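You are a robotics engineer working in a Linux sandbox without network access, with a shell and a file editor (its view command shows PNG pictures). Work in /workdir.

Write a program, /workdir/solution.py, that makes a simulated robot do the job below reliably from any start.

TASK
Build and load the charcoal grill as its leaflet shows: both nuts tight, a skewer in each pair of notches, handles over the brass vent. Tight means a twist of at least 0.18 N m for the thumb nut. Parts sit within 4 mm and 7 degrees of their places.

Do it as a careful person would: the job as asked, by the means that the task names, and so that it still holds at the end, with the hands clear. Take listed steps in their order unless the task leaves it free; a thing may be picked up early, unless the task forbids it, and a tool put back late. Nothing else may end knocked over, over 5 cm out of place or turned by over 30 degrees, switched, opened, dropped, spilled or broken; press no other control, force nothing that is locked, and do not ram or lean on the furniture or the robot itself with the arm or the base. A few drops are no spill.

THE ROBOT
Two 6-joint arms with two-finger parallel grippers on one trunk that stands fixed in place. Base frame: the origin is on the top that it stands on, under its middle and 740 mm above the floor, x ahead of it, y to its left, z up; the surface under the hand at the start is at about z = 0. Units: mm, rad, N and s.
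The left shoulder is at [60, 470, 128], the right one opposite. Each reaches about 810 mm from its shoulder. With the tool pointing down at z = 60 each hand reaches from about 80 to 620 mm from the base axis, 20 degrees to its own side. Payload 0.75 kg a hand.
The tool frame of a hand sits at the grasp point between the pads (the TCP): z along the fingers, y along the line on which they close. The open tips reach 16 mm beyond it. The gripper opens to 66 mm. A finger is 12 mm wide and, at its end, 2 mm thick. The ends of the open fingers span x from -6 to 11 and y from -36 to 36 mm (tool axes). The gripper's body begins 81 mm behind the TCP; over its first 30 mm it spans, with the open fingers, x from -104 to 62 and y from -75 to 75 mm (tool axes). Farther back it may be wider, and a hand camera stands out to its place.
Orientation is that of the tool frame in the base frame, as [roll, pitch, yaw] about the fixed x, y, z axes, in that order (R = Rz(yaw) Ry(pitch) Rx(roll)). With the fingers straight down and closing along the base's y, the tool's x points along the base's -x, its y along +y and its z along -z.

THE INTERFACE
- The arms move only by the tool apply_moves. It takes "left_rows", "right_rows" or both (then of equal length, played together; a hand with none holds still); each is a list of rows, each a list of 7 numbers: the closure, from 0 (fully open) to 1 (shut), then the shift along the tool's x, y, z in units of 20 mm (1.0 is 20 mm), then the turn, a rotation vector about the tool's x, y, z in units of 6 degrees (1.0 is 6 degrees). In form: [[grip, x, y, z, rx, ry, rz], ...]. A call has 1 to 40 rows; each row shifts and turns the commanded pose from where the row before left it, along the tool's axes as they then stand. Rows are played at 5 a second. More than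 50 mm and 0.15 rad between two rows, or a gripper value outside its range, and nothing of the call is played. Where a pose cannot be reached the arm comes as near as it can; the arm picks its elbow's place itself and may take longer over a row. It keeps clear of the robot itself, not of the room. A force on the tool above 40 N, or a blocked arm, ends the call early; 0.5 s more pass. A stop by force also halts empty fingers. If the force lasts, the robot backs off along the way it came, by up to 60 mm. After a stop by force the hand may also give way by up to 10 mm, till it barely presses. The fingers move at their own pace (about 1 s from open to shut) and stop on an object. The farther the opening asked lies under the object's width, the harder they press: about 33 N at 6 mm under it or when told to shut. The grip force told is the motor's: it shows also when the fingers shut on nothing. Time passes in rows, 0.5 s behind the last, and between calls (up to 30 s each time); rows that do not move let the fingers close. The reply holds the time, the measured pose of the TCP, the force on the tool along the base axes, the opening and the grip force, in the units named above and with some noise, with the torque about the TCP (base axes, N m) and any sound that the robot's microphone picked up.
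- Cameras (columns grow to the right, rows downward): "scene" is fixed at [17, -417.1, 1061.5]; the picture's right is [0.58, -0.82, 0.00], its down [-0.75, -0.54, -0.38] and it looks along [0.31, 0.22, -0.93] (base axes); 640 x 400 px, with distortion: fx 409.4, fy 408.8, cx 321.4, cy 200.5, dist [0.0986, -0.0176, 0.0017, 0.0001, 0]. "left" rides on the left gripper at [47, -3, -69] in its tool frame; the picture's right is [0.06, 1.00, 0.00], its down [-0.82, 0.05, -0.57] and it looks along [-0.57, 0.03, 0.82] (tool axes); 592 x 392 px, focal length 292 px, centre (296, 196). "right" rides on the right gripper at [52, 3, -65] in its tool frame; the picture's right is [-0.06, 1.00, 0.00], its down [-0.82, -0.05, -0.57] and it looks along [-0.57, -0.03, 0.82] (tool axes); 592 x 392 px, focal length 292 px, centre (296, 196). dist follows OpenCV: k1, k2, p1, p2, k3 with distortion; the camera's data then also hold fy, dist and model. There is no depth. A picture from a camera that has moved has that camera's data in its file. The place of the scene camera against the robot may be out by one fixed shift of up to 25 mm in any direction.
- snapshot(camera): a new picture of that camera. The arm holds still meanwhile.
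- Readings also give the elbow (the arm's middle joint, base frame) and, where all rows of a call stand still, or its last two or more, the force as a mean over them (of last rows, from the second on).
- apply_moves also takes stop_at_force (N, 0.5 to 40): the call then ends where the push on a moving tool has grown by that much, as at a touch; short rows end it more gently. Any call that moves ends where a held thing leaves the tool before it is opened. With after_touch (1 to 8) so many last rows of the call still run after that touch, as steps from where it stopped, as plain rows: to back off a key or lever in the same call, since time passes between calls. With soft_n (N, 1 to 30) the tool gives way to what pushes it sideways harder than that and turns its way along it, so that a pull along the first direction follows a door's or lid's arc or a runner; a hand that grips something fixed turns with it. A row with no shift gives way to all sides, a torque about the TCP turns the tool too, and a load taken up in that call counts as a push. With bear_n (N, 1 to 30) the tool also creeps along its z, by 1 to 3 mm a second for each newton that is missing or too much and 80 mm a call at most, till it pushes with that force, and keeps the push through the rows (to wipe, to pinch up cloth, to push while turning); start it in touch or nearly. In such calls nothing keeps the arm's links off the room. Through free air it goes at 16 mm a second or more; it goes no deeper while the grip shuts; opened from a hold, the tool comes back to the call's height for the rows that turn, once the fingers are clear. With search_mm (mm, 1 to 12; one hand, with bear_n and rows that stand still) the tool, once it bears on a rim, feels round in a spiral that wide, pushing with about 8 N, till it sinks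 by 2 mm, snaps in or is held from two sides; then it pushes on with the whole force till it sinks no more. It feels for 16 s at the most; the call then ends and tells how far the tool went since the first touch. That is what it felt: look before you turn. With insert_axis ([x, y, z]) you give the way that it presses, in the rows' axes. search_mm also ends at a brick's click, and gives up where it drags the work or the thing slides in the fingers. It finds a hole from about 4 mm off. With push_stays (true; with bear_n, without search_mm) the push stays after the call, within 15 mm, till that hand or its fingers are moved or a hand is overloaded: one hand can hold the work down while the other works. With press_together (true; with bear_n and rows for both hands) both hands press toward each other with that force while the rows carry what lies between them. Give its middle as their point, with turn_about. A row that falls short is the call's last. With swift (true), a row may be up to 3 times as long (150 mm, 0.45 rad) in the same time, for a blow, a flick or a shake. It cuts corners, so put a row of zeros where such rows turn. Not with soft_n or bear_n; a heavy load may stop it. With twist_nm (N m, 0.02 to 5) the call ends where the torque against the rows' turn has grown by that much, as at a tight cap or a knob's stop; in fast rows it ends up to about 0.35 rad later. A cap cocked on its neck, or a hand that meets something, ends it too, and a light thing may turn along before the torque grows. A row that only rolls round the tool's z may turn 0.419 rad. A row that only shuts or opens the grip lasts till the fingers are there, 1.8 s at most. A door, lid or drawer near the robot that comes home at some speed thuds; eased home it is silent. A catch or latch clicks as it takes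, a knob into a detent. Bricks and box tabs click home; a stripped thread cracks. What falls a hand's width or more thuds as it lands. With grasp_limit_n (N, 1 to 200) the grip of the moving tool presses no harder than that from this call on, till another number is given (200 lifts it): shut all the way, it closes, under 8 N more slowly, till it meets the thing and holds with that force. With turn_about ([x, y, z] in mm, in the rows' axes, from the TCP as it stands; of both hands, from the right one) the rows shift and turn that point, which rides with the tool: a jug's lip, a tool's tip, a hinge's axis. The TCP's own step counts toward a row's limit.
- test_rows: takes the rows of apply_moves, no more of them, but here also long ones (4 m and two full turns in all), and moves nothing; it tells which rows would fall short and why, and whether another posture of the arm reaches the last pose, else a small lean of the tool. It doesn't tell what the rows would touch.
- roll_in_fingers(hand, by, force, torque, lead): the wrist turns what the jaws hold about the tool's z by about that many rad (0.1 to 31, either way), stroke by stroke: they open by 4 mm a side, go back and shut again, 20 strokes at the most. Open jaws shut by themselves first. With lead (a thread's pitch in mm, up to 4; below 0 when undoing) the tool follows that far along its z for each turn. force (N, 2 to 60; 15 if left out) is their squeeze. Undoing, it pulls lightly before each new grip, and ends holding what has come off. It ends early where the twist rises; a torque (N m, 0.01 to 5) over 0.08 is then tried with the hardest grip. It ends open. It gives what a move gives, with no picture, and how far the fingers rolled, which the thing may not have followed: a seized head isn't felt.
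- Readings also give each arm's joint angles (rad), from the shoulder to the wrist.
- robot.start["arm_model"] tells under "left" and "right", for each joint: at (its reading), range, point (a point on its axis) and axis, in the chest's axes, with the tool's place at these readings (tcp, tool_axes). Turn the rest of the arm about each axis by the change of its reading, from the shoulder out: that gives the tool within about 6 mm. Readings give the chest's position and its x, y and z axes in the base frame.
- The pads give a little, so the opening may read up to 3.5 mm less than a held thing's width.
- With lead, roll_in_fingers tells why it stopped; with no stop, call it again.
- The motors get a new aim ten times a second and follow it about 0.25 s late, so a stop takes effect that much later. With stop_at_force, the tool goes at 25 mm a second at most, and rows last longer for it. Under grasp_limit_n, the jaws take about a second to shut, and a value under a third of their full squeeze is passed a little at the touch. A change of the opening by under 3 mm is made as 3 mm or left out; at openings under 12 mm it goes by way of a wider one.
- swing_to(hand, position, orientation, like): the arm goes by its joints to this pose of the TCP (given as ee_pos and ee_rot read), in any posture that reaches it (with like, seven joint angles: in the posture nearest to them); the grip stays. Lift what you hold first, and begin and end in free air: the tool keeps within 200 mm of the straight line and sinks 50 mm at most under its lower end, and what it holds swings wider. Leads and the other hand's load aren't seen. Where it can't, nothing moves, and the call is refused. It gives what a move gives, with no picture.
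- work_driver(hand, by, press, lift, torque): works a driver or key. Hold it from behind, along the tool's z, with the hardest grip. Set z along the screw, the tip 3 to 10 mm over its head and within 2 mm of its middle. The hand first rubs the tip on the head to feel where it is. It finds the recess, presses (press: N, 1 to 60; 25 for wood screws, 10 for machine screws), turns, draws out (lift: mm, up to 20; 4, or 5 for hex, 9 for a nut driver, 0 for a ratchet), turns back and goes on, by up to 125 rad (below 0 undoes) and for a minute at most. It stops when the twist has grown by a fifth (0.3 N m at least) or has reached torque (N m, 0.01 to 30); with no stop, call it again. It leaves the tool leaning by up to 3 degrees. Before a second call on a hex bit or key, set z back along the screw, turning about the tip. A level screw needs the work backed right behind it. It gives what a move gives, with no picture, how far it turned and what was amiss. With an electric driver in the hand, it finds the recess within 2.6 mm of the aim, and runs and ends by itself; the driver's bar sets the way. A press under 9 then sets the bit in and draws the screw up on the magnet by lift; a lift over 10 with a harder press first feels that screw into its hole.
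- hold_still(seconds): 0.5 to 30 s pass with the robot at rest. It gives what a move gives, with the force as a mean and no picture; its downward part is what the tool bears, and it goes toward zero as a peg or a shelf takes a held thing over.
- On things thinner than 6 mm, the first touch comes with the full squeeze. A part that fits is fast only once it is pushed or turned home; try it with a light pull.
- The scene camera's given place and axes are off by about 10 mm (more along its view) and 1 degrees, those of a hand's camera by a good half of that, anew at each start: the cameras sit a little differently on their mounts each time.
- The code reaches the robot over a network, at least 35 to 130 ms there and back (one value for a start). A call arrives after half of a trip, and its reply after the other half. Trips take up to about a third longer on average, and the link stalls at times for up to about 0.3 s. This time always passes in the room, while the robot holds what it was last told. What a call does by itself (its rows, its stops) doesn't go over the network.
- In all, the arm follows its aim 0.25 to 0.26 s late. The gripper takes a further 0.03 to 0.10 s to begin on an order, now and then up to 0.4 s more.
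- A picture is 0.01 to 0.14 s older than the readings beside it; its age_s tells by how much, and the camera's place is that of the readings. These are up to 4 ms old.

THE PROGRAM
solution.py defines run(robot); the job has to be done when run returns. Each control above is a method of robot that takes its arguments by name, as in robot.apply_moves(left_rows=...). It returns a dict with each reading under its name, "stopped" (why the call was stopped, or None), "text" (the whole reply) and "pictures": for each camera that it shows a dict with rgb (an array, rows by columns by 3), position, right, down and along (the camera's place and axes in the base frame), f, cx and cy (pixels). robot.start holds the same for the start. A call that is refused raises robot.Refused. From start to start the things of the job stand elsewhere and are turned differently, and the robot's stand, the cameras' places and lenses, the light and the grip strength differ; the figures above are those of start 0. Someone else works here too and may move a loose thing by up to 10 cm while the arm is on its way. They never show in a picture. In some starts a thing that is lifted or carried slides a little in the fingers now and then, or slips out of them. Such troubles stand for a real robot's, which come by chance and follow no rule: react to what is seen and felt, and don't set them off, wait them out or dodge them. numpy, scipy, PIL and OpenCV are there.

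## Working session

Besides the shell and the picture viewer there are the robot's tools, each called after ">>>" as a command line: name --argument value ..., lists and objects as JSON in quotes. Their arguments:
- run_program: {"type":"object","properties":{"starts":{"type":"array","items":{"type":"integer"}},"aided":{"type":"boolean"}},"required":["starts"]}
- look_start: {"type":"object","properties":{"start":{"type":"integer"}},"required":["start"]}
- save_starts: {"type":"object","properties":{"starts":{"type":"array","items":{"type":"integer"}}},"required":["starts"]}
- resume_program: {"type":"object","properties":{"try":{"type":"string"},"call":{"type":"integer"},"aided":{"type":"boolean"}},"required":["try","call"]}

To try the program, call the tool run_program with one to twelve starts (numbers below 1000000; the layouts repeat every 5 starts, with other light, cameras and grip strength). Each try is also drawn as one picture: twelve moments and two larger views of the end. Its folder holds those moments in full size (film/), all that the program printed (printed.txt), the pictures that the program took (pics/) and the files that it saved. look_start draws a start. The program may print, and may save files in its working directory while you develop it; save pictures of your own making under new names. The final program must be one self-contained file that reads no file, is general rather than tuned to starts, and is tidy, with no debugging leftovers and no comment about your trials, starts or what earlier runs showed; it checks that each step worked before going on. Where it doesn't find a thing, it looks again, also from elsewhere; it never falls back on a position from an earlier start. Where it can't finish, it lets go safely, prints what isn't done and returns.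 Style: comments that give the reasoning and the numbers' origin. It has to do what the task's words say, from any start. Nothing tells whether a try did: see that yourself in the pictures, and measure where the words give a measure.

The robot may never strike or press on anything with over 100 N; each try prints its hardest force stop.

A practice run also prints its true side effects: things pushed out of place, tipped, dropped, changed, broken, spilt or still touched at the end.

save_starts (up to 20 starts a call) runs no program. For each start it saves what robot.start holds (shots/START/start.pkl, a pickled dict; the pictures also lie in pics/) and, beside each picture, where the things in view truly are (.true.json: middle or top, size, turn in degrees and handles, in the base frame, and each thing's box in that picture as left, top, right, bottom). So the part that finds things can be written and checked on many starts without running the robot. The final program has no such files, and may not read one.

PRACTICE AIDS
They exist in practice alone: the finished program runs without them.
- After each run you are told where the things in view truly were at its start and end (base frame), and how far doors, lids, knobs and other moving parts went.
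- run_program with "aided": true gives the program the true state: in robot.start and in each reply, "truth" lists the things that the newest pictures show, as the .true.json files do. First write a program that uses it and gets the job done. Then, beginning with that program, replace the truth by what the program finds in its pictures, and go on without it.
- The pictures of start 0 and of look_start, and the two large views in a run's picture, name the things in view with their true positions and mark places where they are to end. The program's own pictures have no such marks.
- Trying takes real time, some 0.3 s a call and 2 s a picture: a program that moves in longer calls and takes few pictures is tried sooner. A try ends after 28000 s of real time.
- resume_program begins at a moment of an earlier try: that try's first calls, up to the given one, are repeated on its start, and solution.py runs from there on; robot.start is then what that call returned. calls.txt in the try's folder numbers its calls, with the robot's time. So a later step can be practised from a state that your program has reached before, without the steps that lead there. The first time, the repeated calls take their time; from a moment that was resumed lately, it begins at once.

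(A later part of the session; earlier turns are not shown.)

```bash
cd /workdir && cat src/80_job.py; cat dev/devrun.py dev/build.py dev/patch.py dev/log.sh dev/show.py
```

```text
# ---------------------------------------------------------------- the job

# The leaflet's steps: each part and its place in the case's frame, whose -y side has the vent.
STEPS = ([("long brick", flat(54.3 * a, 53.3 * b, FLOOR)) for b in (1, -1) for a in (1, -1)]
         + [("short brick", flat(98 * a, 0, FLOOR, np.pi / 2)) for a in (1, -1)]
         + [("grate", flat(0, 0, HEARTH))]
         + [("log", flat(x, 0, HEARTH + 8, np.pi / 2)) for x in (55, -55, 0)]
         + [("clamp", flat((STUD_X - 15.5) * a, 0, CLAMP_TOP - 15, a * np.pi / 2)) for a in (1, -1)]
         + [("nut", flat(STUD_X * a, 0, CLAMP_TOP + THREAD)) for a in (1, -1)]
         + [("rest", flat(0, PIN_Y * b, CLAMP_TOP)) for b in (1, -1)]
         + [("skewer", flat(x, 0, CLAMP_TOP + 3, np.pi / 2)) for x in NOTCHES])


class Job(Bench):
    def find_case(self, views):
        """Takes the case as the frame of the work, turned so that the brass vent is on its -y side."""
        self.case = case = next(b for b in self.loose if b.kind == "case")
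        self.loose.remove(case)
        self.built.append(case)
        plate = np.array([(x, -66.5, z) for x in range(-36, 37, 6) for z in (26, 47)])
        for _ in range(4):
            if tints(colours(views, self.scene, case, plate))["brass"].sum() > 8:
                return
            case.T = case.T @ turn(z=np.pi)
            if len(colours(views, self.scene, case, plate)) < 20:
                views = views + self.look_at(self.right, carry(case.T, plate.mean(0)), -case.T[:3, 1])
        raise Trouble("the vent was not seen")

    def grill(self):
        """Case, bricks and clamps as one body, and the rest of the scene."""
        firm = [b for b in self.built if b.kind in ("case", "long brick", "short brick", "clamp")]
        grill = Body("case", self.case.T)
        grill.shape = Shape([carry(inv(grill.T) @ b.T, solid) for b in firm for solid in b.shape.solids], 4)
        return grill, [b for b in self.scene if b not in firm]

    def grill_has_moved(self, view, place):
        grill, others = self.grill()
        fit([view], others, {grill: RESTING}, slack=FIXED, stages=WIDE_SEARCH)
        share, count = support([view], others, grill)
        dbg(' sight', between(self.case.T @ place, grill.T @ place) * [1, 1, 1, 57, 57, 57], share, count)
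        return count > 40 and (share < 0.45 or norm(((grill.T - self.case.T) @ place)[:2, 3]) > 2.5)

    def locate_grill(self, views):
        """Measures the grill anew from two sides: it stands loose and may have been nudged."""
        views = views + [view for side in (1, -1)
                         for view in self.look_at(self.right, carry(self.case.T, (0, 0, 80)), side * self.case.T[:3, 0])]
        grill, others = self.grill()
        fit(views, others, {grill: RESTING}, slack=FIXED, stages=WIDE_SEARCH)
        dbg(' grill', between(self.case.T, grill.T) * [1, 1, 1, 57, 57, 57], support(views, others, grill))
        move = grill.T @ inv(self.case.T)
        for body in self.built:
            body.T = move @ body.T
        return views

    def lead_in(self, kind, place):
        """The part's poses, in the case's frame, from above the case to just over its seat."""
        a, b = np.sign(place[:2, 3])
        over_groove = shift(z=HEARTH + 4 - FLOOR) @ place
        if kind == "long brick":
            # It comes down over the hearth and goes sideways to the wall, past its neighbour.
            inside = shift(-4 * a, -22 * b) @ over_groove
            return [shift(z=60) @ inside, inside, shift(2.5 * a, -22 * b) @ over_groove,
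                    shift(2.5 * a, -8 * b) @ over_groove, shift(0.5 * a, b) @ over_groove]
        if kind == "short brick":
            # It comes down askew; turning square then pushes the long bricks out to the walls.
            inside = shift(x=-40 * a) @ over_groove
            askew = inside @ turn(z=40 * DEG)
            return [shift(z=60) @ askew, askew, inside, over_groove]
        entry = {"grate": 54, "log": 46, "clamp": 12, "nut": 4, "rest": 12, "skewer": 9}[kind]
        return [shift(z=entry + up) @ place for up in (25, 8, 2.5)]

    def install(self, kind, place):
        arm, case = self.right, self.case
        turns = {"clamp": [0], "skewer": [0], "nut": range(0, 360, 45)}.get(kind, [0, 180])
        goals = [shift(z=3 * (kind == 'log')) @ case.T @ place @ turn(z=t * DEG) for t in turns]
        body = min((b for b in self.loose if b.kind == kind), key=lambda b: norm(b.T[:2, 3] - (60, -300)), default=None) or self.search(kind, 420, -100)
        if not next(self.ways_to_take(arm, body, body.T, goals), None):
            self.hand_over(body, goals)
        self.take(arm, body, goals)
        options = [turn(z=t * DEG) for t, goal in zip(turns, goals)
                   if self.fits(arm, body, goal, inv(arm.hold), arm.opening, -2)
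                   and (kind != "nut" or self.fits(arm, body, goal @ turn(z=-1), inv(arm.hold), arm.opening, -2))]
        spin = min(options, key=lambda S: abs(arm.joints_for(case.T @ place @ S @ inv(arm.hold))[5]))

        def tool_for(T):
            return case.T @ T @ spin @ inv(arm.hold)

        over, near, *way = self.lead_in(kind, place)
        self.travel(arm, self.raised(arm, tool_for(over), 0))
        self.grill_has_moved(self.measure_hold(arm), place)
        arm.glide(tool_for(near), learn=True)
        self.measure_hold(arm)
        for T in way[:-1]:
            arm.glide(tool_for(T), pace=6)
        if len(way) > 1:
            arm.glide(tool_for(way[-1]), pace=6)
        else:
            arm.settle(tool_for(way[-1]))
        goal = case.T @ place @ spin
        above = self.lower(arm, goal, {'log': -3, 'skewer': 0.5}.get(kind, 1.5))
        dbg(' lowered', above, between(goal, body.T))
        tolerance = {"log": 7, "nut": 1.5}.get(kind, 4)
        if above > tolerance:
            self.jiggle(arm, goal, tolerance)
        if kind == "nut":
            arm.glide(*[tool_for(place @ flat(0, 0, -2.5, -a)) for a in np.linspace(0.1, 1, 7)])
        self.let_go(arm, 5 if kind == "log" else 10)
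        self.loose.remove(body)
        self.built.append(body)
        body.T = goal
        if kind == "nut":
            self.tighten(arm, body)
        self.inspect(arm, body)
        if kind != "nut":
            body.T = case.T @ place @ spin

    def inspect(self, arm, body):
        views = self.locate_grill([arm.look()])
        goal = body.T
        fit(views, self.scene, {body: np.array([3, 3, 3, .05, .05, .05])}, slack=FIXED, stages=WIDE_SEARCH)
        dbg(' placed', body.kind, between(goal, body.T) * [1, 1, 1, 57, 57, 57], support(views, self.scene, body))
        for k, view in enumerate(views): dbgv(view, self.things, f'placed{k}')

    def jiggle(self, arm, goal, tolerance):
        """Rubs the part round in widening circles, bearing down lightly, till it drops into its seat."""
        for radius in (1.5, 2.5, 4):
            height = arm.held.T[2, 3] - goal[2, 3]
            arm.glide(*[shift(radius * np.cos(a), radius * np.sin(a), height - 3) @ goal @ inv(arm.hold)
                        for a in np.arange(9) * np.pi / 4])
            above = self.lower(arm, goal)
            dbg(' jiggled', radius, above)
            if above < tolerance:
                return
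        raise Trouble("it does not go in")

    def tighten(self, arm, nut):
        """Screws a started nut down till it lies on its clamp and has twice borne the full twist."""
        borne = 0
        for _ in range(8):
            view = arm.look()
            fit([view], self.scene, {nut: np.array([2, 2, 3, 1e-3, 1e-3, 1e-3])}, slack=FIXED, stages=WIDE_SEARCH)
            height = nut.T[2, 3] - CLAMP_TOP
            dbg(' nut', (inv(self.case.T) @ nut.T)[:3, 3], height, borne, support([view], self.scene, nut))
            dbgv(view, self.things, 'nut')
            if borne > 1 and height < THREAD / 2:
                return
            # The wrist's axis goes through the nut, as upright as the elbow's room allows.
            upright = shift(*nut.T[:3, 3] + (0, 0, 2)) @ DOWN @ shift(z=-16)
            T = self.raised(arm, upright @ turn(z=-arm.joints_for(upright)[5]), 0)
            arm.set_fingers(40)
            arm.swing([np.r_[arm.q[:5], 0]])
            arm.glide(self.raised(arm, T, 20))
            arm.settle(T)
            if borne or self.run_down(arm, nut):
                arm.spin(-1)
                borne = borne + 1 if arm.twist() else 0
            arm.glide(self.raised(arm, arm.tool @ turn(z=-arm.q[5] / 2), 25))
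        raise Trouble("a nut does not get tight")

    @staticmethod
    def run_down(arm, nut):
        """Turns the nut by up to three full strokes of the wrist; True if it begins to resist."""
        for _ in range(3):
            arm.spin(-2.7)
            arm.set_fingers(0)
            resists = arm.spin(2.7, PITCH, twist_nm=0.12)
            dbg('  stroke', arm.q[5], arm.opening, (arm.tool - nut.T)[:3, 3], resists)
            nut.T = shift(z=-PITCH * (arm.q[5] + 2.7) / (2 * np.pi)) @ nut.T
            arm.set_fingers(40)
            if resists:
                return True
        return False
"""Development harness: logs, draws and saves the state before each step."""
import sys; sys.path.insert(0,'/workdir/dev')
from h import *
import traceback,copy
import patch
class Tap:
    def __init__(s,robot): s.r=robot;s.start=robot.start;s.Refused=robot.Refused;s.n=0;s.t=0;s.seen=set();s.last=None
    def __getattr__(s,n):
        f=getattr(s.r,n)
        def g(**kw):
            s.n+=1;o=f(**kw);s.t=o.get('time_s',s.t);s.last=o if n!='snapshot' else s.last
            ex=[l for l in o['text'].split('\n') if not l.startswith(('left','right','chest','time')) and n!='snapshot' and not(l in s.seen and 'so far' in l)]
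            s.seen|=set(ex)
            if ex: sol.dbg('!!',n,ex)
            return o
        return g
def setup(robot):
    np.set_printoptions(precision=1,legacy='1.25')
    robot=Tap(robot);f=open('dbg.txt','w');os.makedirs('v',exist_ok=True)
    def dbg(*a):
        if str(a[0])=='LAG': pickle.dump(a[1:],open('lag.pkl','ab'))
        else: print(f'{robot.n}',*a,file=f,flush=True)
    sol.dbg=dbg
    def dbgv(v,things,tag):
        cv2.imwrite(f'v/{robot.n:04d}_{tag}.jpg',draw(v,things,1.25)[...,::-1],[cv2.IMWRITE_JPEG_QUALITY,85])
        pickle.dump(dict(T=v.T,q=v.q,err=v.calibration.errors,B=[(b.kind,b.T) for b in things],n=robot.n),open(f'v/{robot.n:04d}_{tag}.pkl','wb'))
    sol.dbgv=dbgv
    return robot
def dump(job,robot,k):
    for a in (job.left,job.right): a.robot=None
    pickle.dump((job,k,robot.n),open(f'state{k}.pkl','wb'))
    for a in (job.left,job.right): a.robot=robot
def restore(robot):
    import glob
    key=(robot.start['time_s'])
    run,k=open('/workdir/dev/resume.txt').read().split()
    job,k,robot.n=pickle.load(open(f'/workdir/runs/{run}/state{k}.pkl','rb'))
    for a in (job.left,job.right): a.robot=robot
    return job,k
def run(robot):
    robot=setup(robot);t0=time.time()
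    try:
        if robot.start.get('time_s',1)>0: job,k0=restore(robot)
        else: job=Job(robot);k0=0;job.find_case(job.survey())
        for k,(kind,place) in list(enumerate(STEPS))[k0:]:
            dump(job,robot,k);sol.dbg('== STEP',k,kind,'t',robot.t,'real',round(time.time()-t0),'cpu',round(time.process_time()))
            for attempt in range(3):
                try: job.install(kind,place);break
                except Trouble as e:
                    sol.dbg('TROUBLE',e)
                    if 'moved' not in str(e): raise
    except Exception: sol.dbg(traceback.format_exc())
import glob,os,re
def build(out='/workdir/dev/sol.py'):
    s=''.join(open(f).read() for f in sorted(glob.glob('/workdir/src/[0-9]*.py')))
    if out.endswith('sol.py'): s+='\n\ndef dbg(*a): print(*a)\ndef dbgv(*a): pass\n'
    else: s=re.sub(r'^ *dbgv?\(.*\n','',s,flags=re.M)
    if not os.path.exists(out) or open(out).read()!=s: open(out,'w').write(s)
if __name__=='__main__':
    import sys; build(*sys.argv[1:])
from h import *
old=Job.let_go;off=[0,0,0,0]
def let_go(self,arm,spare):
    y=off.pop(0)
    if y: arm.glide(arm.held.T@shift(y=y)@inv(arm.hold))
    self.measure_hold(arm);sol.dbg('at',(inv(self.case.T)@arm.held.T)[:3,3],yaw_of(inv(self.case.T)@arm.held.T)/DEG,arm.held.T[2,:2]/DEG,arm.robot.last['right_finger_force'])
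    old(self,arm,spare)
    o=arm.robot.snapshot(camera='right')
    sol.dbg([(t['centre'],t['tilt']) for t in o['truth'] if t['name']=='tuna skewer'])
Job.let_go=let_go
#!/bin/bash
# usage: log.sh run [from] [to]  (no glide lines)
grep -v -e glide -e '^  *[~^]' -e '^    [a-z]' /workdir/runs/$1/dbg.txt | awk -v a=${2:-0} -v b=${3:-99999} '($1+0>=a && $1+0<=b) || $1+0==0' | sed -e 's/  */ /g' -e 's/\([0-9]\.[0-9][0-9]\)[0-9]*/\1/g' | cut -c1-${W:-200}
import sys,glob,cv2,numpy as np
run=sys.argv[1];ims=[]
for t in sys.argv[2:]:
    r=run
    if ':' in t: r,t=t.split(':')
    ims.append(cv2.imread(sorted(glob.glob(f'/workdir/runs/{r}/v/*{t}*.jpg'))[0]))
c=2 if len(ims)>1 else 1;h,w=ims[0].shape[:2]
W=np.zeros((h*((len(ims)+c-1)//c),w*c,3),np.uint8)
for k,i in enumerate(ims): W[k//c*h:k//c*h+h,k%c*w:k%c*w+w]=i
cv2.imwrite('/workdir/v/a.png',W)
```

```bash
cd /workdir && cat dev/h.py dev/fake.py solution.py; ls dev runs | head -100; df -h /workdir | tail -1; nproc; free -m
```

```text
import os;os.environ['OMP_NUM_THREADS']=os.environ['OPENBLAS_NUM_THREADS']='1'
import sys,pickle,json,time; sys.path.insert(0,'/workdir/dev')
import build;build.build()
import sol
from sol import *
cv2.setNumThreads(1)
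np.set_printoptions(precision=2,suppress=True,linewidth=200)
def reading(o,h): return pose(o[h+'_ee_pos'],Rotation.from_euler('xyz',o[h+'_ee_rot']).as_matrix())
def load(run):
    log=pickle.load(open(f'/workdir/runs/{run}/log.pkl','rb'));s=log[0][2];out=[]
    C={h:Calibration(shift(60,470 if h=='left' else -470,128),inv(reading(s,h))@View.stated_pose(s['pictures'][h])) for h in('right','left')}
    for i,(n,kw,o) in enumerate(log):
        if 'left_ee_pos' in o: last=o
        if n=='snapshot' and kw['camera']!='scene':
            h=kw['camera'];p=o['pictures'][h];p['rgb']=cv2.imread(f'/workdir/runs/{run}/'+p['rgb'])[...,::-1].copy()
            v=View(p,C[h]);v.h=h;v.i=i;v.opening=last[h+'_opening'];out.append(v)
    return out,C,log
NAMES={'grill case':'case','long firebrick':'long brick','short firebrick':'short brick','fire grate':'grate','charcoal log':'log','brick clamp':'clamp','skewer rest':'rest','tuna skewer':'skewer'}
def tobody(t):
    k=NAMES[t['name']];T=flat(*t['centre'][:2],t['foot_top_z'][0],(t['yaw']+(90 if k in('log','clamp','skewer') else 0))*DEG)
    return Body(k,T@shift(15) if k=='skewer' else T)
def truth(st):
    D={}
    for s in range(st%5,20,5):
        for c in('scene','left','right'):
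            for t in json.load(open(f'/workdir/shots/{s}/pics/000_{c}.true.json'))['things']:
                if t['name'] in NAMES: D[(t['name'],*t['centre'])]=t
    B=[]
    for b in map(tobody,D.values()):
        if all(norm(b.T[:3,3]-o.T[:3,3])>10 for o in B):B.append(b)
    return B
def gam(rgb,g=1.3): return np.clip((rgb/255.)**(1/g)*255,0,255).astype(np.uint8)
def draw(v,scene,scale=1.5,g=1.3,only=None):
    im=gam(v.rgb,g);im[(v.mask>0)&(cv2.erode(v.mask,np.ones((3,3)))==0)]=(0,255,255)
    im=cv2.resize(im,None,fx=scale,fy=scale,interpolation=cv2.INTER_CUBIC)
    for b in only or scene:
        i=v.visible(b,scene)
        for u in (v.project(carry(b.T,b.shape.points[i]))+.5)*scale-.5: cv2.circle(im,(int(u[0]*16),int(u[1]*16)),10,(255,0,255),-1,cv2.LINE_AA,4)
    return im
def save(im,f='/workdir/v/a.png'): cv2.imwrite(f,np.ascontiguousarray(im[...,::-1]))
def tile(ims,c=2):
    h=max(i.shape[0] for i in ims);w=max(i.shape[1] for i in ims)
    W=np.zeros((h*((len(ims)+c-1)//c),w*c,3),np.uint8)
    for k,i in enumerate(ims): W[k//c*h:k//c*h+i.shape[0],k%c*w:k%c*w+i.shape[1]]=i
    return W
def st6(d): return np.r_[d[:3],np.degrees(d[3:])]
def survey(st):
    vs,C,log=load(f'009_start{st}');V=[];D=pickle.load(open(f'/workdir/dev/cal{st}.pkl','rb'))
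    for h,n in(('right',28),('left',26)):
        C[h].errors=D['err'][h];V+=[v for v in vs if v.h==h][:n]
    for v in V: v.T=v.calibration.camera(v.q);v.mask=v.silhouette(finger_solids(66),v.calibration.tool(v.q),4)
    return V,C,[Body(*b) for b in D['B']]
def ortho(V,P):
    A=[]
    for v in V:
        uv=v.project(P).astype(np.float32);im=cv2.remap(v.rgb,uv,None,cv2.INTER_LINEAR).astype(np.float16);im[~v.clear(uv)]=np.nan;A.append(im)
    return A
def ticks(im,a0,b1,s,t=50):
    im=np.ascontiguousarray(im)
    for x in np.arange(np.ceil(a0/t)*t,a0+im.shape[1]/s,t):
        cv2.putText(im,str(int(x)),(int((x-a0)*s)-8,12),0,.35,(255,255,0))
        for y in np.arange(np.floor(b1/t)*t,b1-im.shape[0]/s,-t): cv2.circle(im,(int((x-a0)*s),int((b1-y)*s)),1,(255,0,255),-1);cv2.putText(im,str(int(y)),(0,int((b1-y)*s)+4),0,.35,(255,255,0))
    return im
def runviews(run,state=0,n=None):
    import glob
    job=pickle.load(open(f'/workdir/runs/{run}/state{state}.pkl','rb'))[0];V=[]
    for f in sorted(glob.glob(f'/workdir/runs/{run}/pics/*.png')):
        i,h=os.path.basename(f)[:-4].split('_')[:2]
        if h=='scene' or int(i)==0 or (n and not n(int(i))): continue
        p=json.load(open(f[:-3]+'json'));p['rgb']=cv2.imread(f)[...,::-1].copy()
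        v=View(p,getattr(job,h).calibration);v.h=h;v.i=int(i);v.mask=v.silhouette(finger_solids(66),v.calibration.tool(v.q),4);V.append(v)
    return job,V
"""Planning check with a perfect robot and no pictures."""
from h import *
import traceback,copy
W=pickle.load(open('/workdir/dev/worlds.pkl','rb'))
class Fake:
    class Refused(Exception): pass
    def __init__(s):
        s.start=pickle.load(open('/workdir/shots/0/start.pkl','rb'));s.T={h:reading(s.start,h) for h in('left','right')};s.o={'left':66,'right':66};s.rows=0;s.kind=None
    def reply(s):
        o=dict(stopped=None,text='')
        for h in s.T:
            o[h+'_ee_pos']=s.T[h][:3,3];o[h+'_ee_rot']=Rotation.from_matrix(s.T[h][:3,:3]).as_euler('xyz');o[h+'_opening']=s.o[h];o[h+'_ft_force']=o[h+'_wrist_torque']=[0,0,0]
        return o
    def apply_moves(s,**kw):
        for h in s.T:
            for r in kw.get(h+'_rows',[]):
                s.T[h]=s.T[h]@step(np.r_[np.array(r[1:4])*20,np.array(r[4:])*6*DEG]);s.rows+=1
                s.o[h]=PARTS[s.kind].width-.7 if r[0]==1 else 66*(1-r[0])
        s.rows+=3
        return s.reply()
    def swing_to(s,hand,position,orientation):
        s.T[hand]=pose(position,Rotation.from_euler('xyz',orientation).as_matrix());return s.reply()
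class V: T=np.eye(4)
Arm.lag=lambda s,q,w:np.zeros(6);Arm.look=lambda s:V()
sol.fit=lambda *a,**k:0;sol.support=lambda *a:(1,100)
LOG=[];sol.dbg=lambda *a:LOG.append(a)
def make(st,seed=0):
    w=copy.deepcopy(W[st]);r=Fake();job=Job(r);rng=np.random.default_rng(seed)
    job.loose=[Body(*b) for b in w['B']];job.room=[Body(*b) for b in w['room']]
    if len(job.loose)<21: job.loose.append(Body('log',flat(470,-10,0,.2)))
    for a in(job.left,job.right):
        a.calibration.errors=w['C'][a.side].errors if not seed else W[20+seed%5]['C'][a.side].errors*rng.choice([-1,1],24)
    job.right.elbow_room=-carry(inv(job.room[-1].T)@job.right.calibration.shoulder,job.right.calibration.errors[6:9])[0]
    job.case=job.loose.pop(0);job.built.append(job.case)
    if seed:
        for _ in range(3):
            b=job.loose[rng.integers(20)]
            for _ in range(50):
                a=rng.uniform(0,7);d=rng.uniform(30,100);T=shift(d*np.cos(a),d*np.sin(a))@b.T@turn(z=rng.uniform(-.3,.3))
                if all(gap(b.shape,T,o)>10 for o in job.things+job.room+job.own_body if o is not b) and b.kind!='skewer': b.T=T;break
    return r,job
def go(st,seed,verbose=False):
    r,job=make(st,seed);out=[]
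    for k,(kind,place) in enumerate(STEPS):
        r.kind=kind;t=time.process_time();n=r.rows;LOG.clear()
        try: job.install(kind,place);e=''
        except Exception as x:
            e=repr(x)
            if not isinstance(x,Trouble): e=traceback.format_exc()
            b=job.left.held or job.right.held or next(b for b in job.loose if b.kind==kind);e+=str(b.T[:3,3].round())
            job.loose.remove(b);job.built.append(b);b.T=job.case.T@place
            for a in(job.left,job.right): a.held=None;a.swing([job.rest_posture(a)])
        if verbose or e or time.process_time()-t>15: print(st,seed,k,kind,'cpu',round(time.process_time()-t,1),'s',(r.rows-n)//5,[l[1:] for l in LOG if l[0] in(' spot',' grip')],e)
if __name__=='__main__':
    Job.tighten=lambda s,arm,b:setattr(b,"T",shift(z=-6)@b.T)
    for seed in eval(sys.argv[2]):
        for st in eval(sys.argv[1]): go(st,seed,len(sys.argv)>3)
import sys; sys.path.insert(0,'/workdir/dev')
from devrun import run
dev:
__pycache__
a3.py
a4.py
a5.py
a6.py
armfit.py
ba.py
ba1.pkl
ba2.pkl
ba2.py
ba3.py
ba4.py
base.py
build.py
c2.py
c3.py
c4.py
c5.py
c6.py
cal20.pkl
cal21.pkl
cal22.pkl
cal23.pkl
cal24.pkl
cal5.pkl
close.py
closeup_run.py
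data.py
devrun.py
exp1.py
exp2.py
exp3.py
f1.py
f2.py
f3.py
f4.py
f5.py
f6.py
f7.py
f8.py
fake.py
fing.pkl
geo.py
h.py
kin.py
log.sh
mkworlds.py
mont.py
o1.txt
o2.txt
patch.py
resume.txt
sect.py
sfm.py
show.py
sol.py
survey2.py
sv.pkl
t.py
t1.py
t2.py
t3.py
t4.py
t5.py
t6.py
t7.py
t8.py
t9.py
t_sift.py
tomo.py
worlds.pkl

runs:
003_start0
004_start0
005_start5
006_start10
006_start15
006_start5
007_start5
008_start5
009_start20
009_start21
009_start22
009_start23
009_start24
010_start20
011_start20
012_start20
013_start20
014_start21
015_start21
016_start21
017_start21
018_start21
019_start21
020_start21
021_start21
022_start21
/dev/vda        252G  2.2G   79G   3% /
2
               total        used        free      shared  buff/cache   available
Mem:            3984         324        3597          13         284        3660
Swap:              0           0           0
```

```bash
cd /workdir && ls runs/034_start21 runs/034_start21/film; cat runs/034_start21/printed.txt | head; W=220 dev/log.sh 034_start21 | head -70
```

```text
runs/034_start21:
calls.txt
dbg.txt
film
film.png
lag.pkl
pics
printed.txt
solution.py
state16.pkl
state17.pkl
state18.pkl
state19.pkl
v

runs/034_start21/film:
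00_1699s.png
01_1699s.png
02_1792s.png
03_1792s.png
04_1792s.png
05_1792s.png
06_1886s.png
07_1886s.png
08_1886s.png
09_1886s.png
10_1901s.png
11_1901s.png
821 == STEP 16 skewer t 0 real 0 cpu 1
821 grip right 22 [-0. 0.]
824 check skewer [ 1.4 0.2 -0. -0. 0. -0. ] [('skewer', 0.59, 87), ('skewer', 0.84, 195), ('skewer', 0.76, 130), ('skewer', 0.54, 92)]
827 gripped skewer 7.4
829 hold skewer [ 0.6 0.3 -0.4 -0.2 -0.4 0.5] 0.77 107 7.4
831 hold skewer [-0.2 -0.3 0.4 -0.1 0.1 -0.2] 0.82 107 7.4
831 sight [ 0.4 -0.3 0. -0. 0. 0.2] 0.51 404
833 hold skewer [-0.1 0.1 -0.5 -0.1 0.1 0.1] 0.74 105 7.4
838 lowered -0.29 [-0.4 0.2 -0.3 -0. 0. 0. ]
839 hold skewer [ 0.1 0. 0.3 0.1 0.1 -0.1] 0.83 105 7.4
839 at [-63.2 -0.3 100.3] 89.92 [-0.2 -0.2] 18.3
840 eased 7.4 18.7
843 [([255.0, -88.0, 110.0], 11)]
849 grill [ 0.9 -0.4 0. -0. -0. 0. ] (0.83, 1180)
849 placed skewer [-2.4 -0.9 0.5 -6.2 0.2 -0.2] (0.80, 670)
849 == STEP 17 skewer t 1746.5 real 49 cpu 2
849 grip right 22 [-0. 0.]
852 check skewer [ 1.5 0.7 -0. -0. 0. 0. ] [('skewer', 0.83, 198), ('skewer', 0.52, 107), ('skewer', 0.58, 89)]
855 gripped skewer 7.4
857 hold skewer [ 0.2 0.1 0. -0.1 -0.2 0.2] 0.8 108 7.4
859 hold skewer [-0.2 0.1 -0.1 -0.2 0.1 0.1] 0.8 108 7.4
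859 sight [ 0.6 0.4 0. -0. 0. 0.3] 0.64 450
861 hold skewer [-0.2 -0.1 0. -0.2 0.2 0.1] 0.89 106 7.4
866 lowered 0.18 [ 0. 0.3 0.2 -0. -0. 0. ]
867 hold skewer [ 0.2 0.1 -0.1 -0.1 -0.1 -0. ] 0.77 107 7.4
867 at [-21.4 0.2 100.4] 90.07 [ 0.2 -0.2] 19.3
868 eased 7.4 19.5
871 [([255.0, -88.0, 110.0], 11), ([264.0, -130.0, 110.0], 11)]
877 grill [-0.1 -0.1 0. -0. -0. 0. ] (0.76, 1249)
877 placed skewer [-2.4 0.4 0.4 7.1 0. -0.1] (0.81, 738)
877 == STEP 18 skewer t 1799.0 real 103 cpu 4
877 grip right 22 [-0. 0.]
880 check skewer [ 1.6 0.9 -0. 0. -0. 0. ] [('skewer', 0.55, 77), ('skewer', 0.83, 209)]
883 gripped skewer 7.4
885 hold skewer [ 1.7 -0.3 -0.1 0.2 -0.8 0. ] 0.76 111 7.4
887 hold skewer [-1.6 0.4 0.9 -0.1 0.5 0.4] 0.83 109 7.4
887 sight [ 0.7 -0.8 0. -0. 0. 0.3] 0.75 398
889 hold skewer [ 0.2 0.2 0. -0.1 -0. -0.2] 0.8 109 7.4
892 lowered -0.34 [ 0.1 -1.1 -0.3 -0. -0. -0. ]
893 hold skewer [-0.4 0.1 0.4 -0.1 0. 0.3] 0.74 109 7.4
893 at [ 22. -0.3 100.4] 90.10 [-0. -0.3] 19.1
894 eased 7.4 19.5
897 [([255.0, -88.0, 110.0], 11), ([264.0, -130.0, 110.0], 11)]
903 grill [-0.3 0.4 0. -0. -0. 0.1] (0.77, 1232)
903 placed skewer [-1.8 -3.2 0.7 -9.1 0.1 -0.4] (0.84, 739)
903 == STEP 19 skewer t 1848.3 real 154 cpu 6
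903 grip right 22 [ -0. -15.]
906 check skewer [ 1.8 1.3 0. 0. -0. 0. ] [('skewer', 0.93, 133)]
910 gripped skewer 7.8
912 hold skewer [-0.6 -0.5 -0.9 0.5 1.2 -0.2] 0.75 112 7.6
914 hold skewer [ 0.2 0.1 -0.7 0.2 -0.1 -0.2] 0.67 114 7.6
914 sight [ 0.6 -0.9 -0. -0. 0. 0.2] 0.81 338
916 hold skewer [ 0. 0.7 -0. -0.2 -0. 0.5] 0.75 110 7.6
919 lowered -0.43 [-0.1 -0.4 -0.4 0. -0. -0. ]
920 hold skewer [-0.1 -0.1 0.4 0.5 0. -0.1] 0.81 109 7.6
920 at [ 63.5 -0.3 100.3] 89.82 [0. 0.5] 16.6
921 eased 7.6 15.3
924 [([255.0, -88.0, 110.0], 11)]
930 grill [ 0.4 -0.3 0. -0. -0. -0.1] (0.79, 908)
930 placed skewer [-2.1 0.1 0.7 6.3 0.2 0. ] (0.86, 716)
```

View /workdir/start0/pics/000_scene.png

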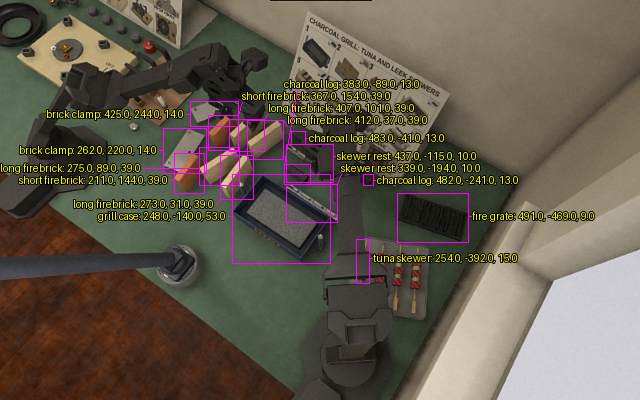

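View /workdir/runs/034_start21/film.png

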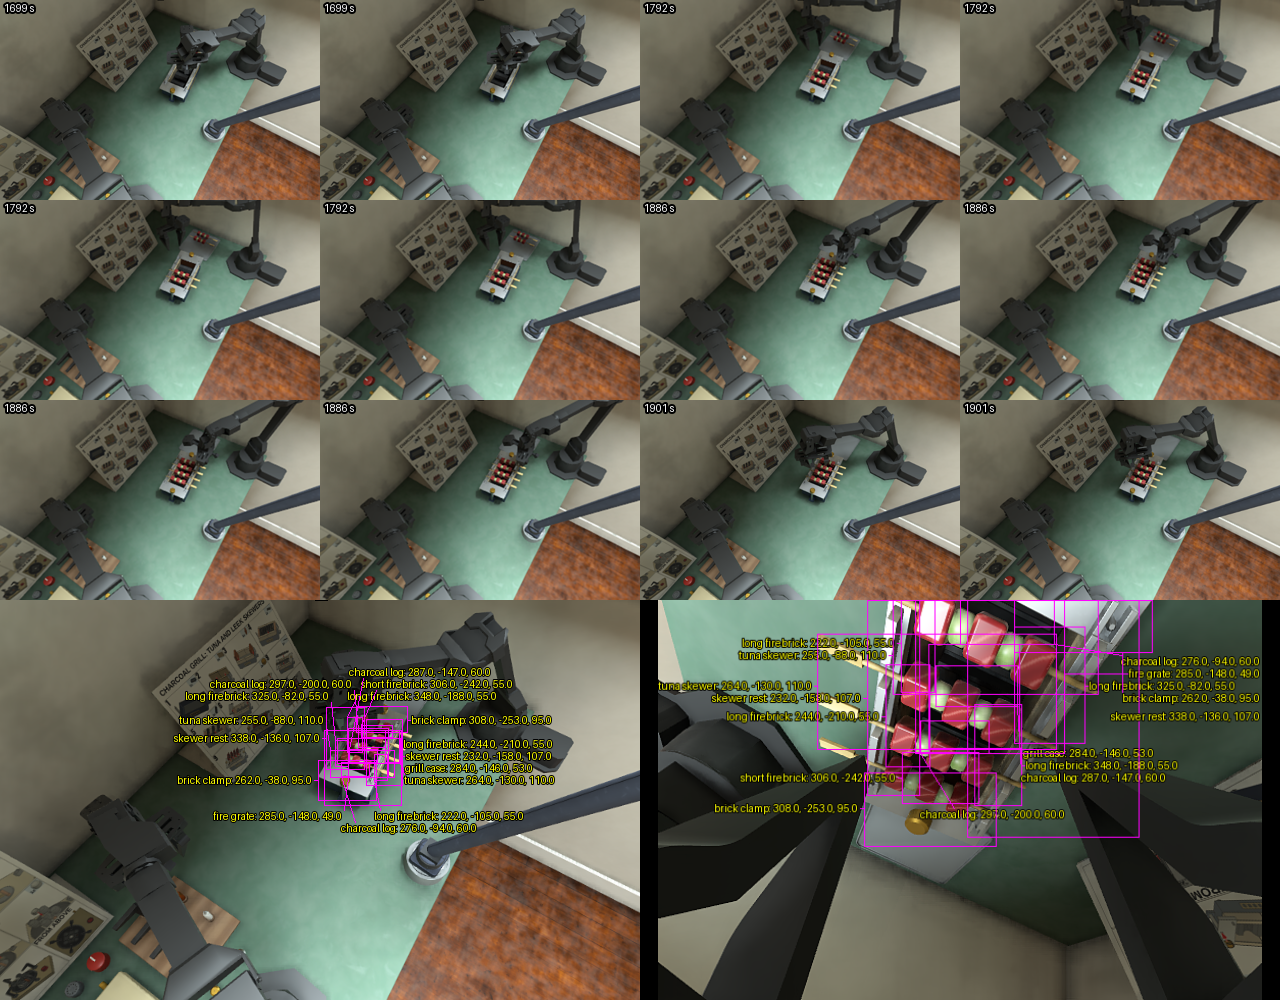

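```bash
cd /workdir && python dev/show.py 034_start21 0839_hold 0849_placed0 0930_placed1 0930_placed2
```

```text
(no output)
```

View /workdir/v/a.png

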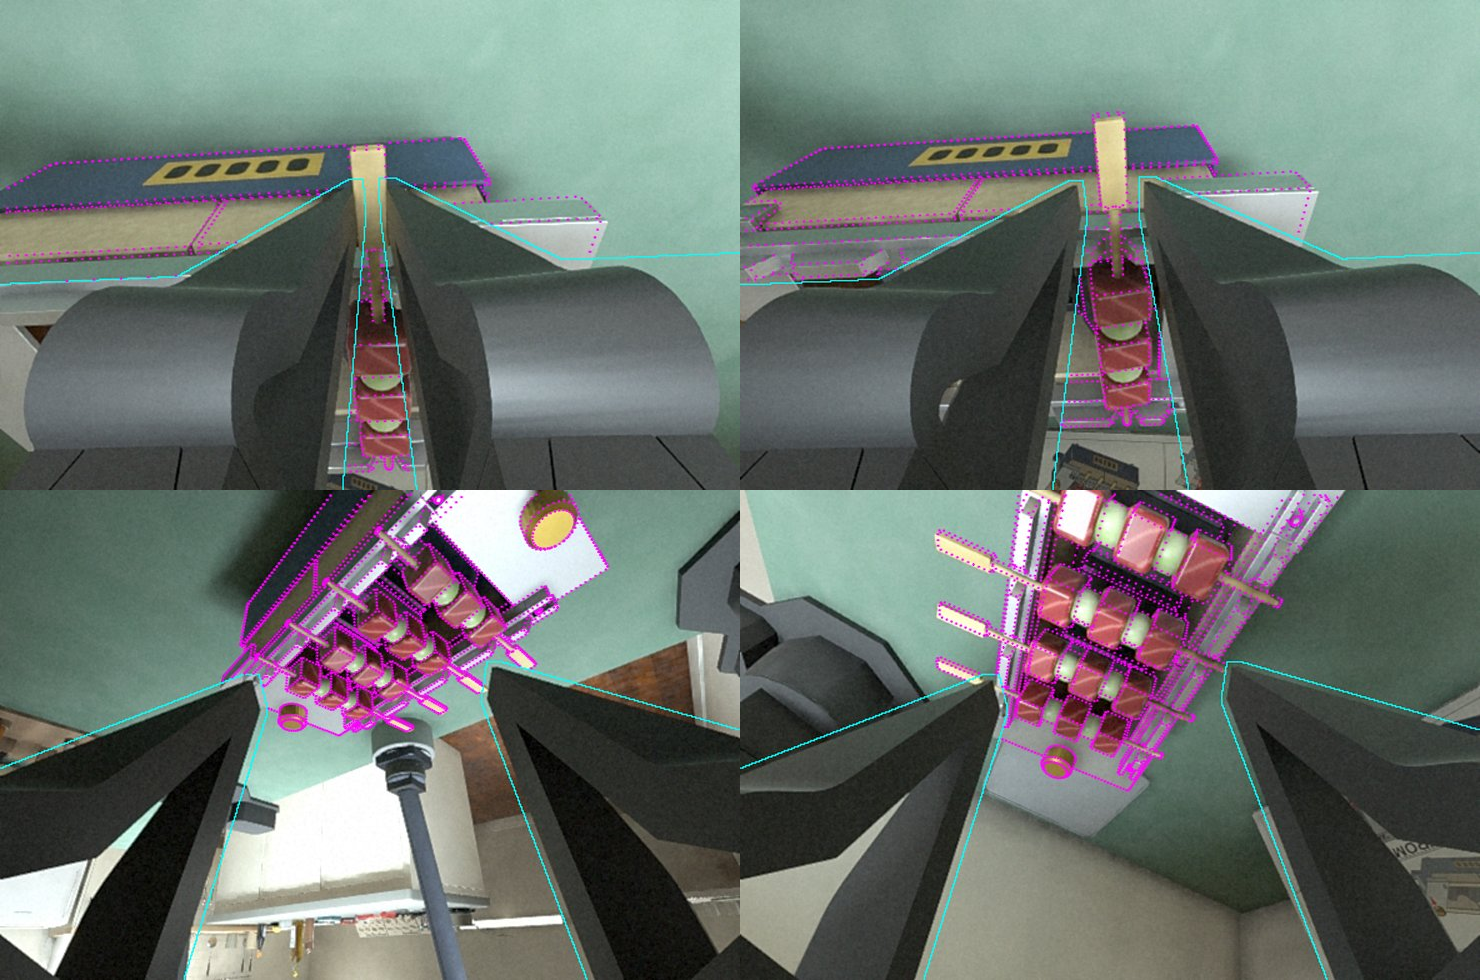

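```bash
cd /workdir && for r in 028 029 030 031 032 033; do echo == $r; W=200 dev/log.sh ${r}_start21 | grep -v -e hold -e check -e grip -e sight -e ' grill' | head -24; done
```

```text
== 028
893 == STEP 19 skewer t 0 real 0 cpu 1
893 {'name': 'skewer rest', 'centre': [338.0, -136.0, 107.0], 'size': [208.0, 14.0, 20.0], 'yaw': -78.0, 'tilt': 0, 'foot_top_z': [97.0, 117.0]}
893 {'name': 'skewer rest', 'centre': [232.0, -158.0, 107.0], 'size': [208.0, 14.0, 20.0], 'yaw': -78.0, 'tilt': 0, 'foot_top_z': [97.0, 117.0]}
893 {'name': 'tuna skewer', 'centre': [256.0, -89.0, 110.0], 'size': [23.0, 168.0, 21.0], 'yaw': -79.0, 'tilt': 59, 'foot_top_z': [94.0, 125.0]}
893 {'name': 'tuna skewer', 'centre': [264.0, -131.0, 110.0], 'size': [23.0, 168.0, 21.0], 'yaw': -78.0, 'tilt': 80, 'foot_top_z': [97.0, 123.0]}
893 TROUBLE end
893 Traceback (most recent call last):
 File "/workdir/dev/devrun.py", line 48, in run
 File "/workdir/dev/patch.py", line 6, in install
sol.Trouble: end

== 029
893 == STEP 19 skewer t 0 real 0 cpu 0
893 TROUBLE end
893 Traceback (most recent call last):
 File "/workdir/dev/devrun.py", line 48, in run
 File "/workdir/dev/patch.py", line 6, in install
sol.Trouble: end

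== 030
893 == STEP 19 skewer t 0 real 0 cpu 0
893 TROUBLE end
893 Traceback (most recent call last):
 File "/workdir/dev/devrun.py", line 48, in run
 File "/workdir/dev/patch.py", line 6, in install
sol.Trouble: end

== 031
893 == STEP 19 skewer t 0 real 0 cpu 0
896 Traceback (most recent call last):
 File "/workdir/dev/devrun.py", line 48, in run
 File "/workdir/dev/patch.py", line 9, in install
 File "/workdir/dev/devrun.py", line 21, in dbg
ValueError: The truth value of an array with more than one element is ambiguous. Use a.any() or a.all()

== 032
893 == STEP 19 skewer t 0 real 0 cpu 0
896 [0.6 0.1 2.2 2.3 1.1 0.7] True
897 [-1. 0.5 0.8 0. 1.8 -0.8] True
899 [-1. 0.5 0.8 0. 1.8 0.8] True
901 [-1. 0.5 0.8 0. 1.8 1.9] True
903 [-1. 0.5 0.8 0. 1.8 0. ] True
905 TROUBLE end
905 Traceback (most recent call last):
 File "/workdir/dev/devrun.py", line 48, in run
 File "/workdir/dev/patch.py", line 16, in install
sol.Trouble: end

== 033
821 == STEP 16 skewer t 0 real 0 cpu 1
837 lowered -1.33 [-0.3 -0.1 -1.3 0. -0. -0. ]
839 at [-66.4 -2.4 102.9] 89.31 [-1.1 0.1] 19.1
842 [([255.0, -88.0, 110.0], 67), ([354.0, -424.0, 15.0], 0)]
847 placed skewer [ -2.6 -4.3 1.2 -20.3 0.4 -1.8] (0.53, 583)
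847 == STEP 17 skewer t 1743.0 real 49 cpu 3
862 lowered -0.83 [ 0.3 0.2 -0.8 0. -0. -0. ]
864 at [-19.3 1.1 100.5] 90.23 [0.1 0.6] 9.4
867 [([256.0, -89.0, 110.0], 55), ([266.0, -130.0, 110.0], 11)]
872 placed skewer [-0.1 -3. 0.8 -8. 0.2 0.2] (0.83, 653)
872 == STEP 18 skewer t 1786.3 real 104 cpu 4
889 lowered 0.18 [-0.1 -0.1 0.2 0. 0. -0. ]
890 at [ 21. 1.7 101.8] 90.02 [ 1.7 -0.1] 9.5
893 [([256.0, -89.0, 110.0], 55)]
898 placed skewer [-0.1 0.5 0.6 7.1 0.1 -0.4] (0.82, 708)
898 == STEP 19 skewer t 1829.4 real 157 cpu 7
916 lowered -1.01 [-0.6 -0.2 -1. 0. 0. -0. ]
917 at [ 63.4 -0.9 100. ] 89.77 [0.2 0.5] 11.5
920 [([256.0, -89.0, 110.0], 55)]
925 placed skewer [-2.2 0.7 0.8 6. -0. 0. ] (0.83, 637)
```

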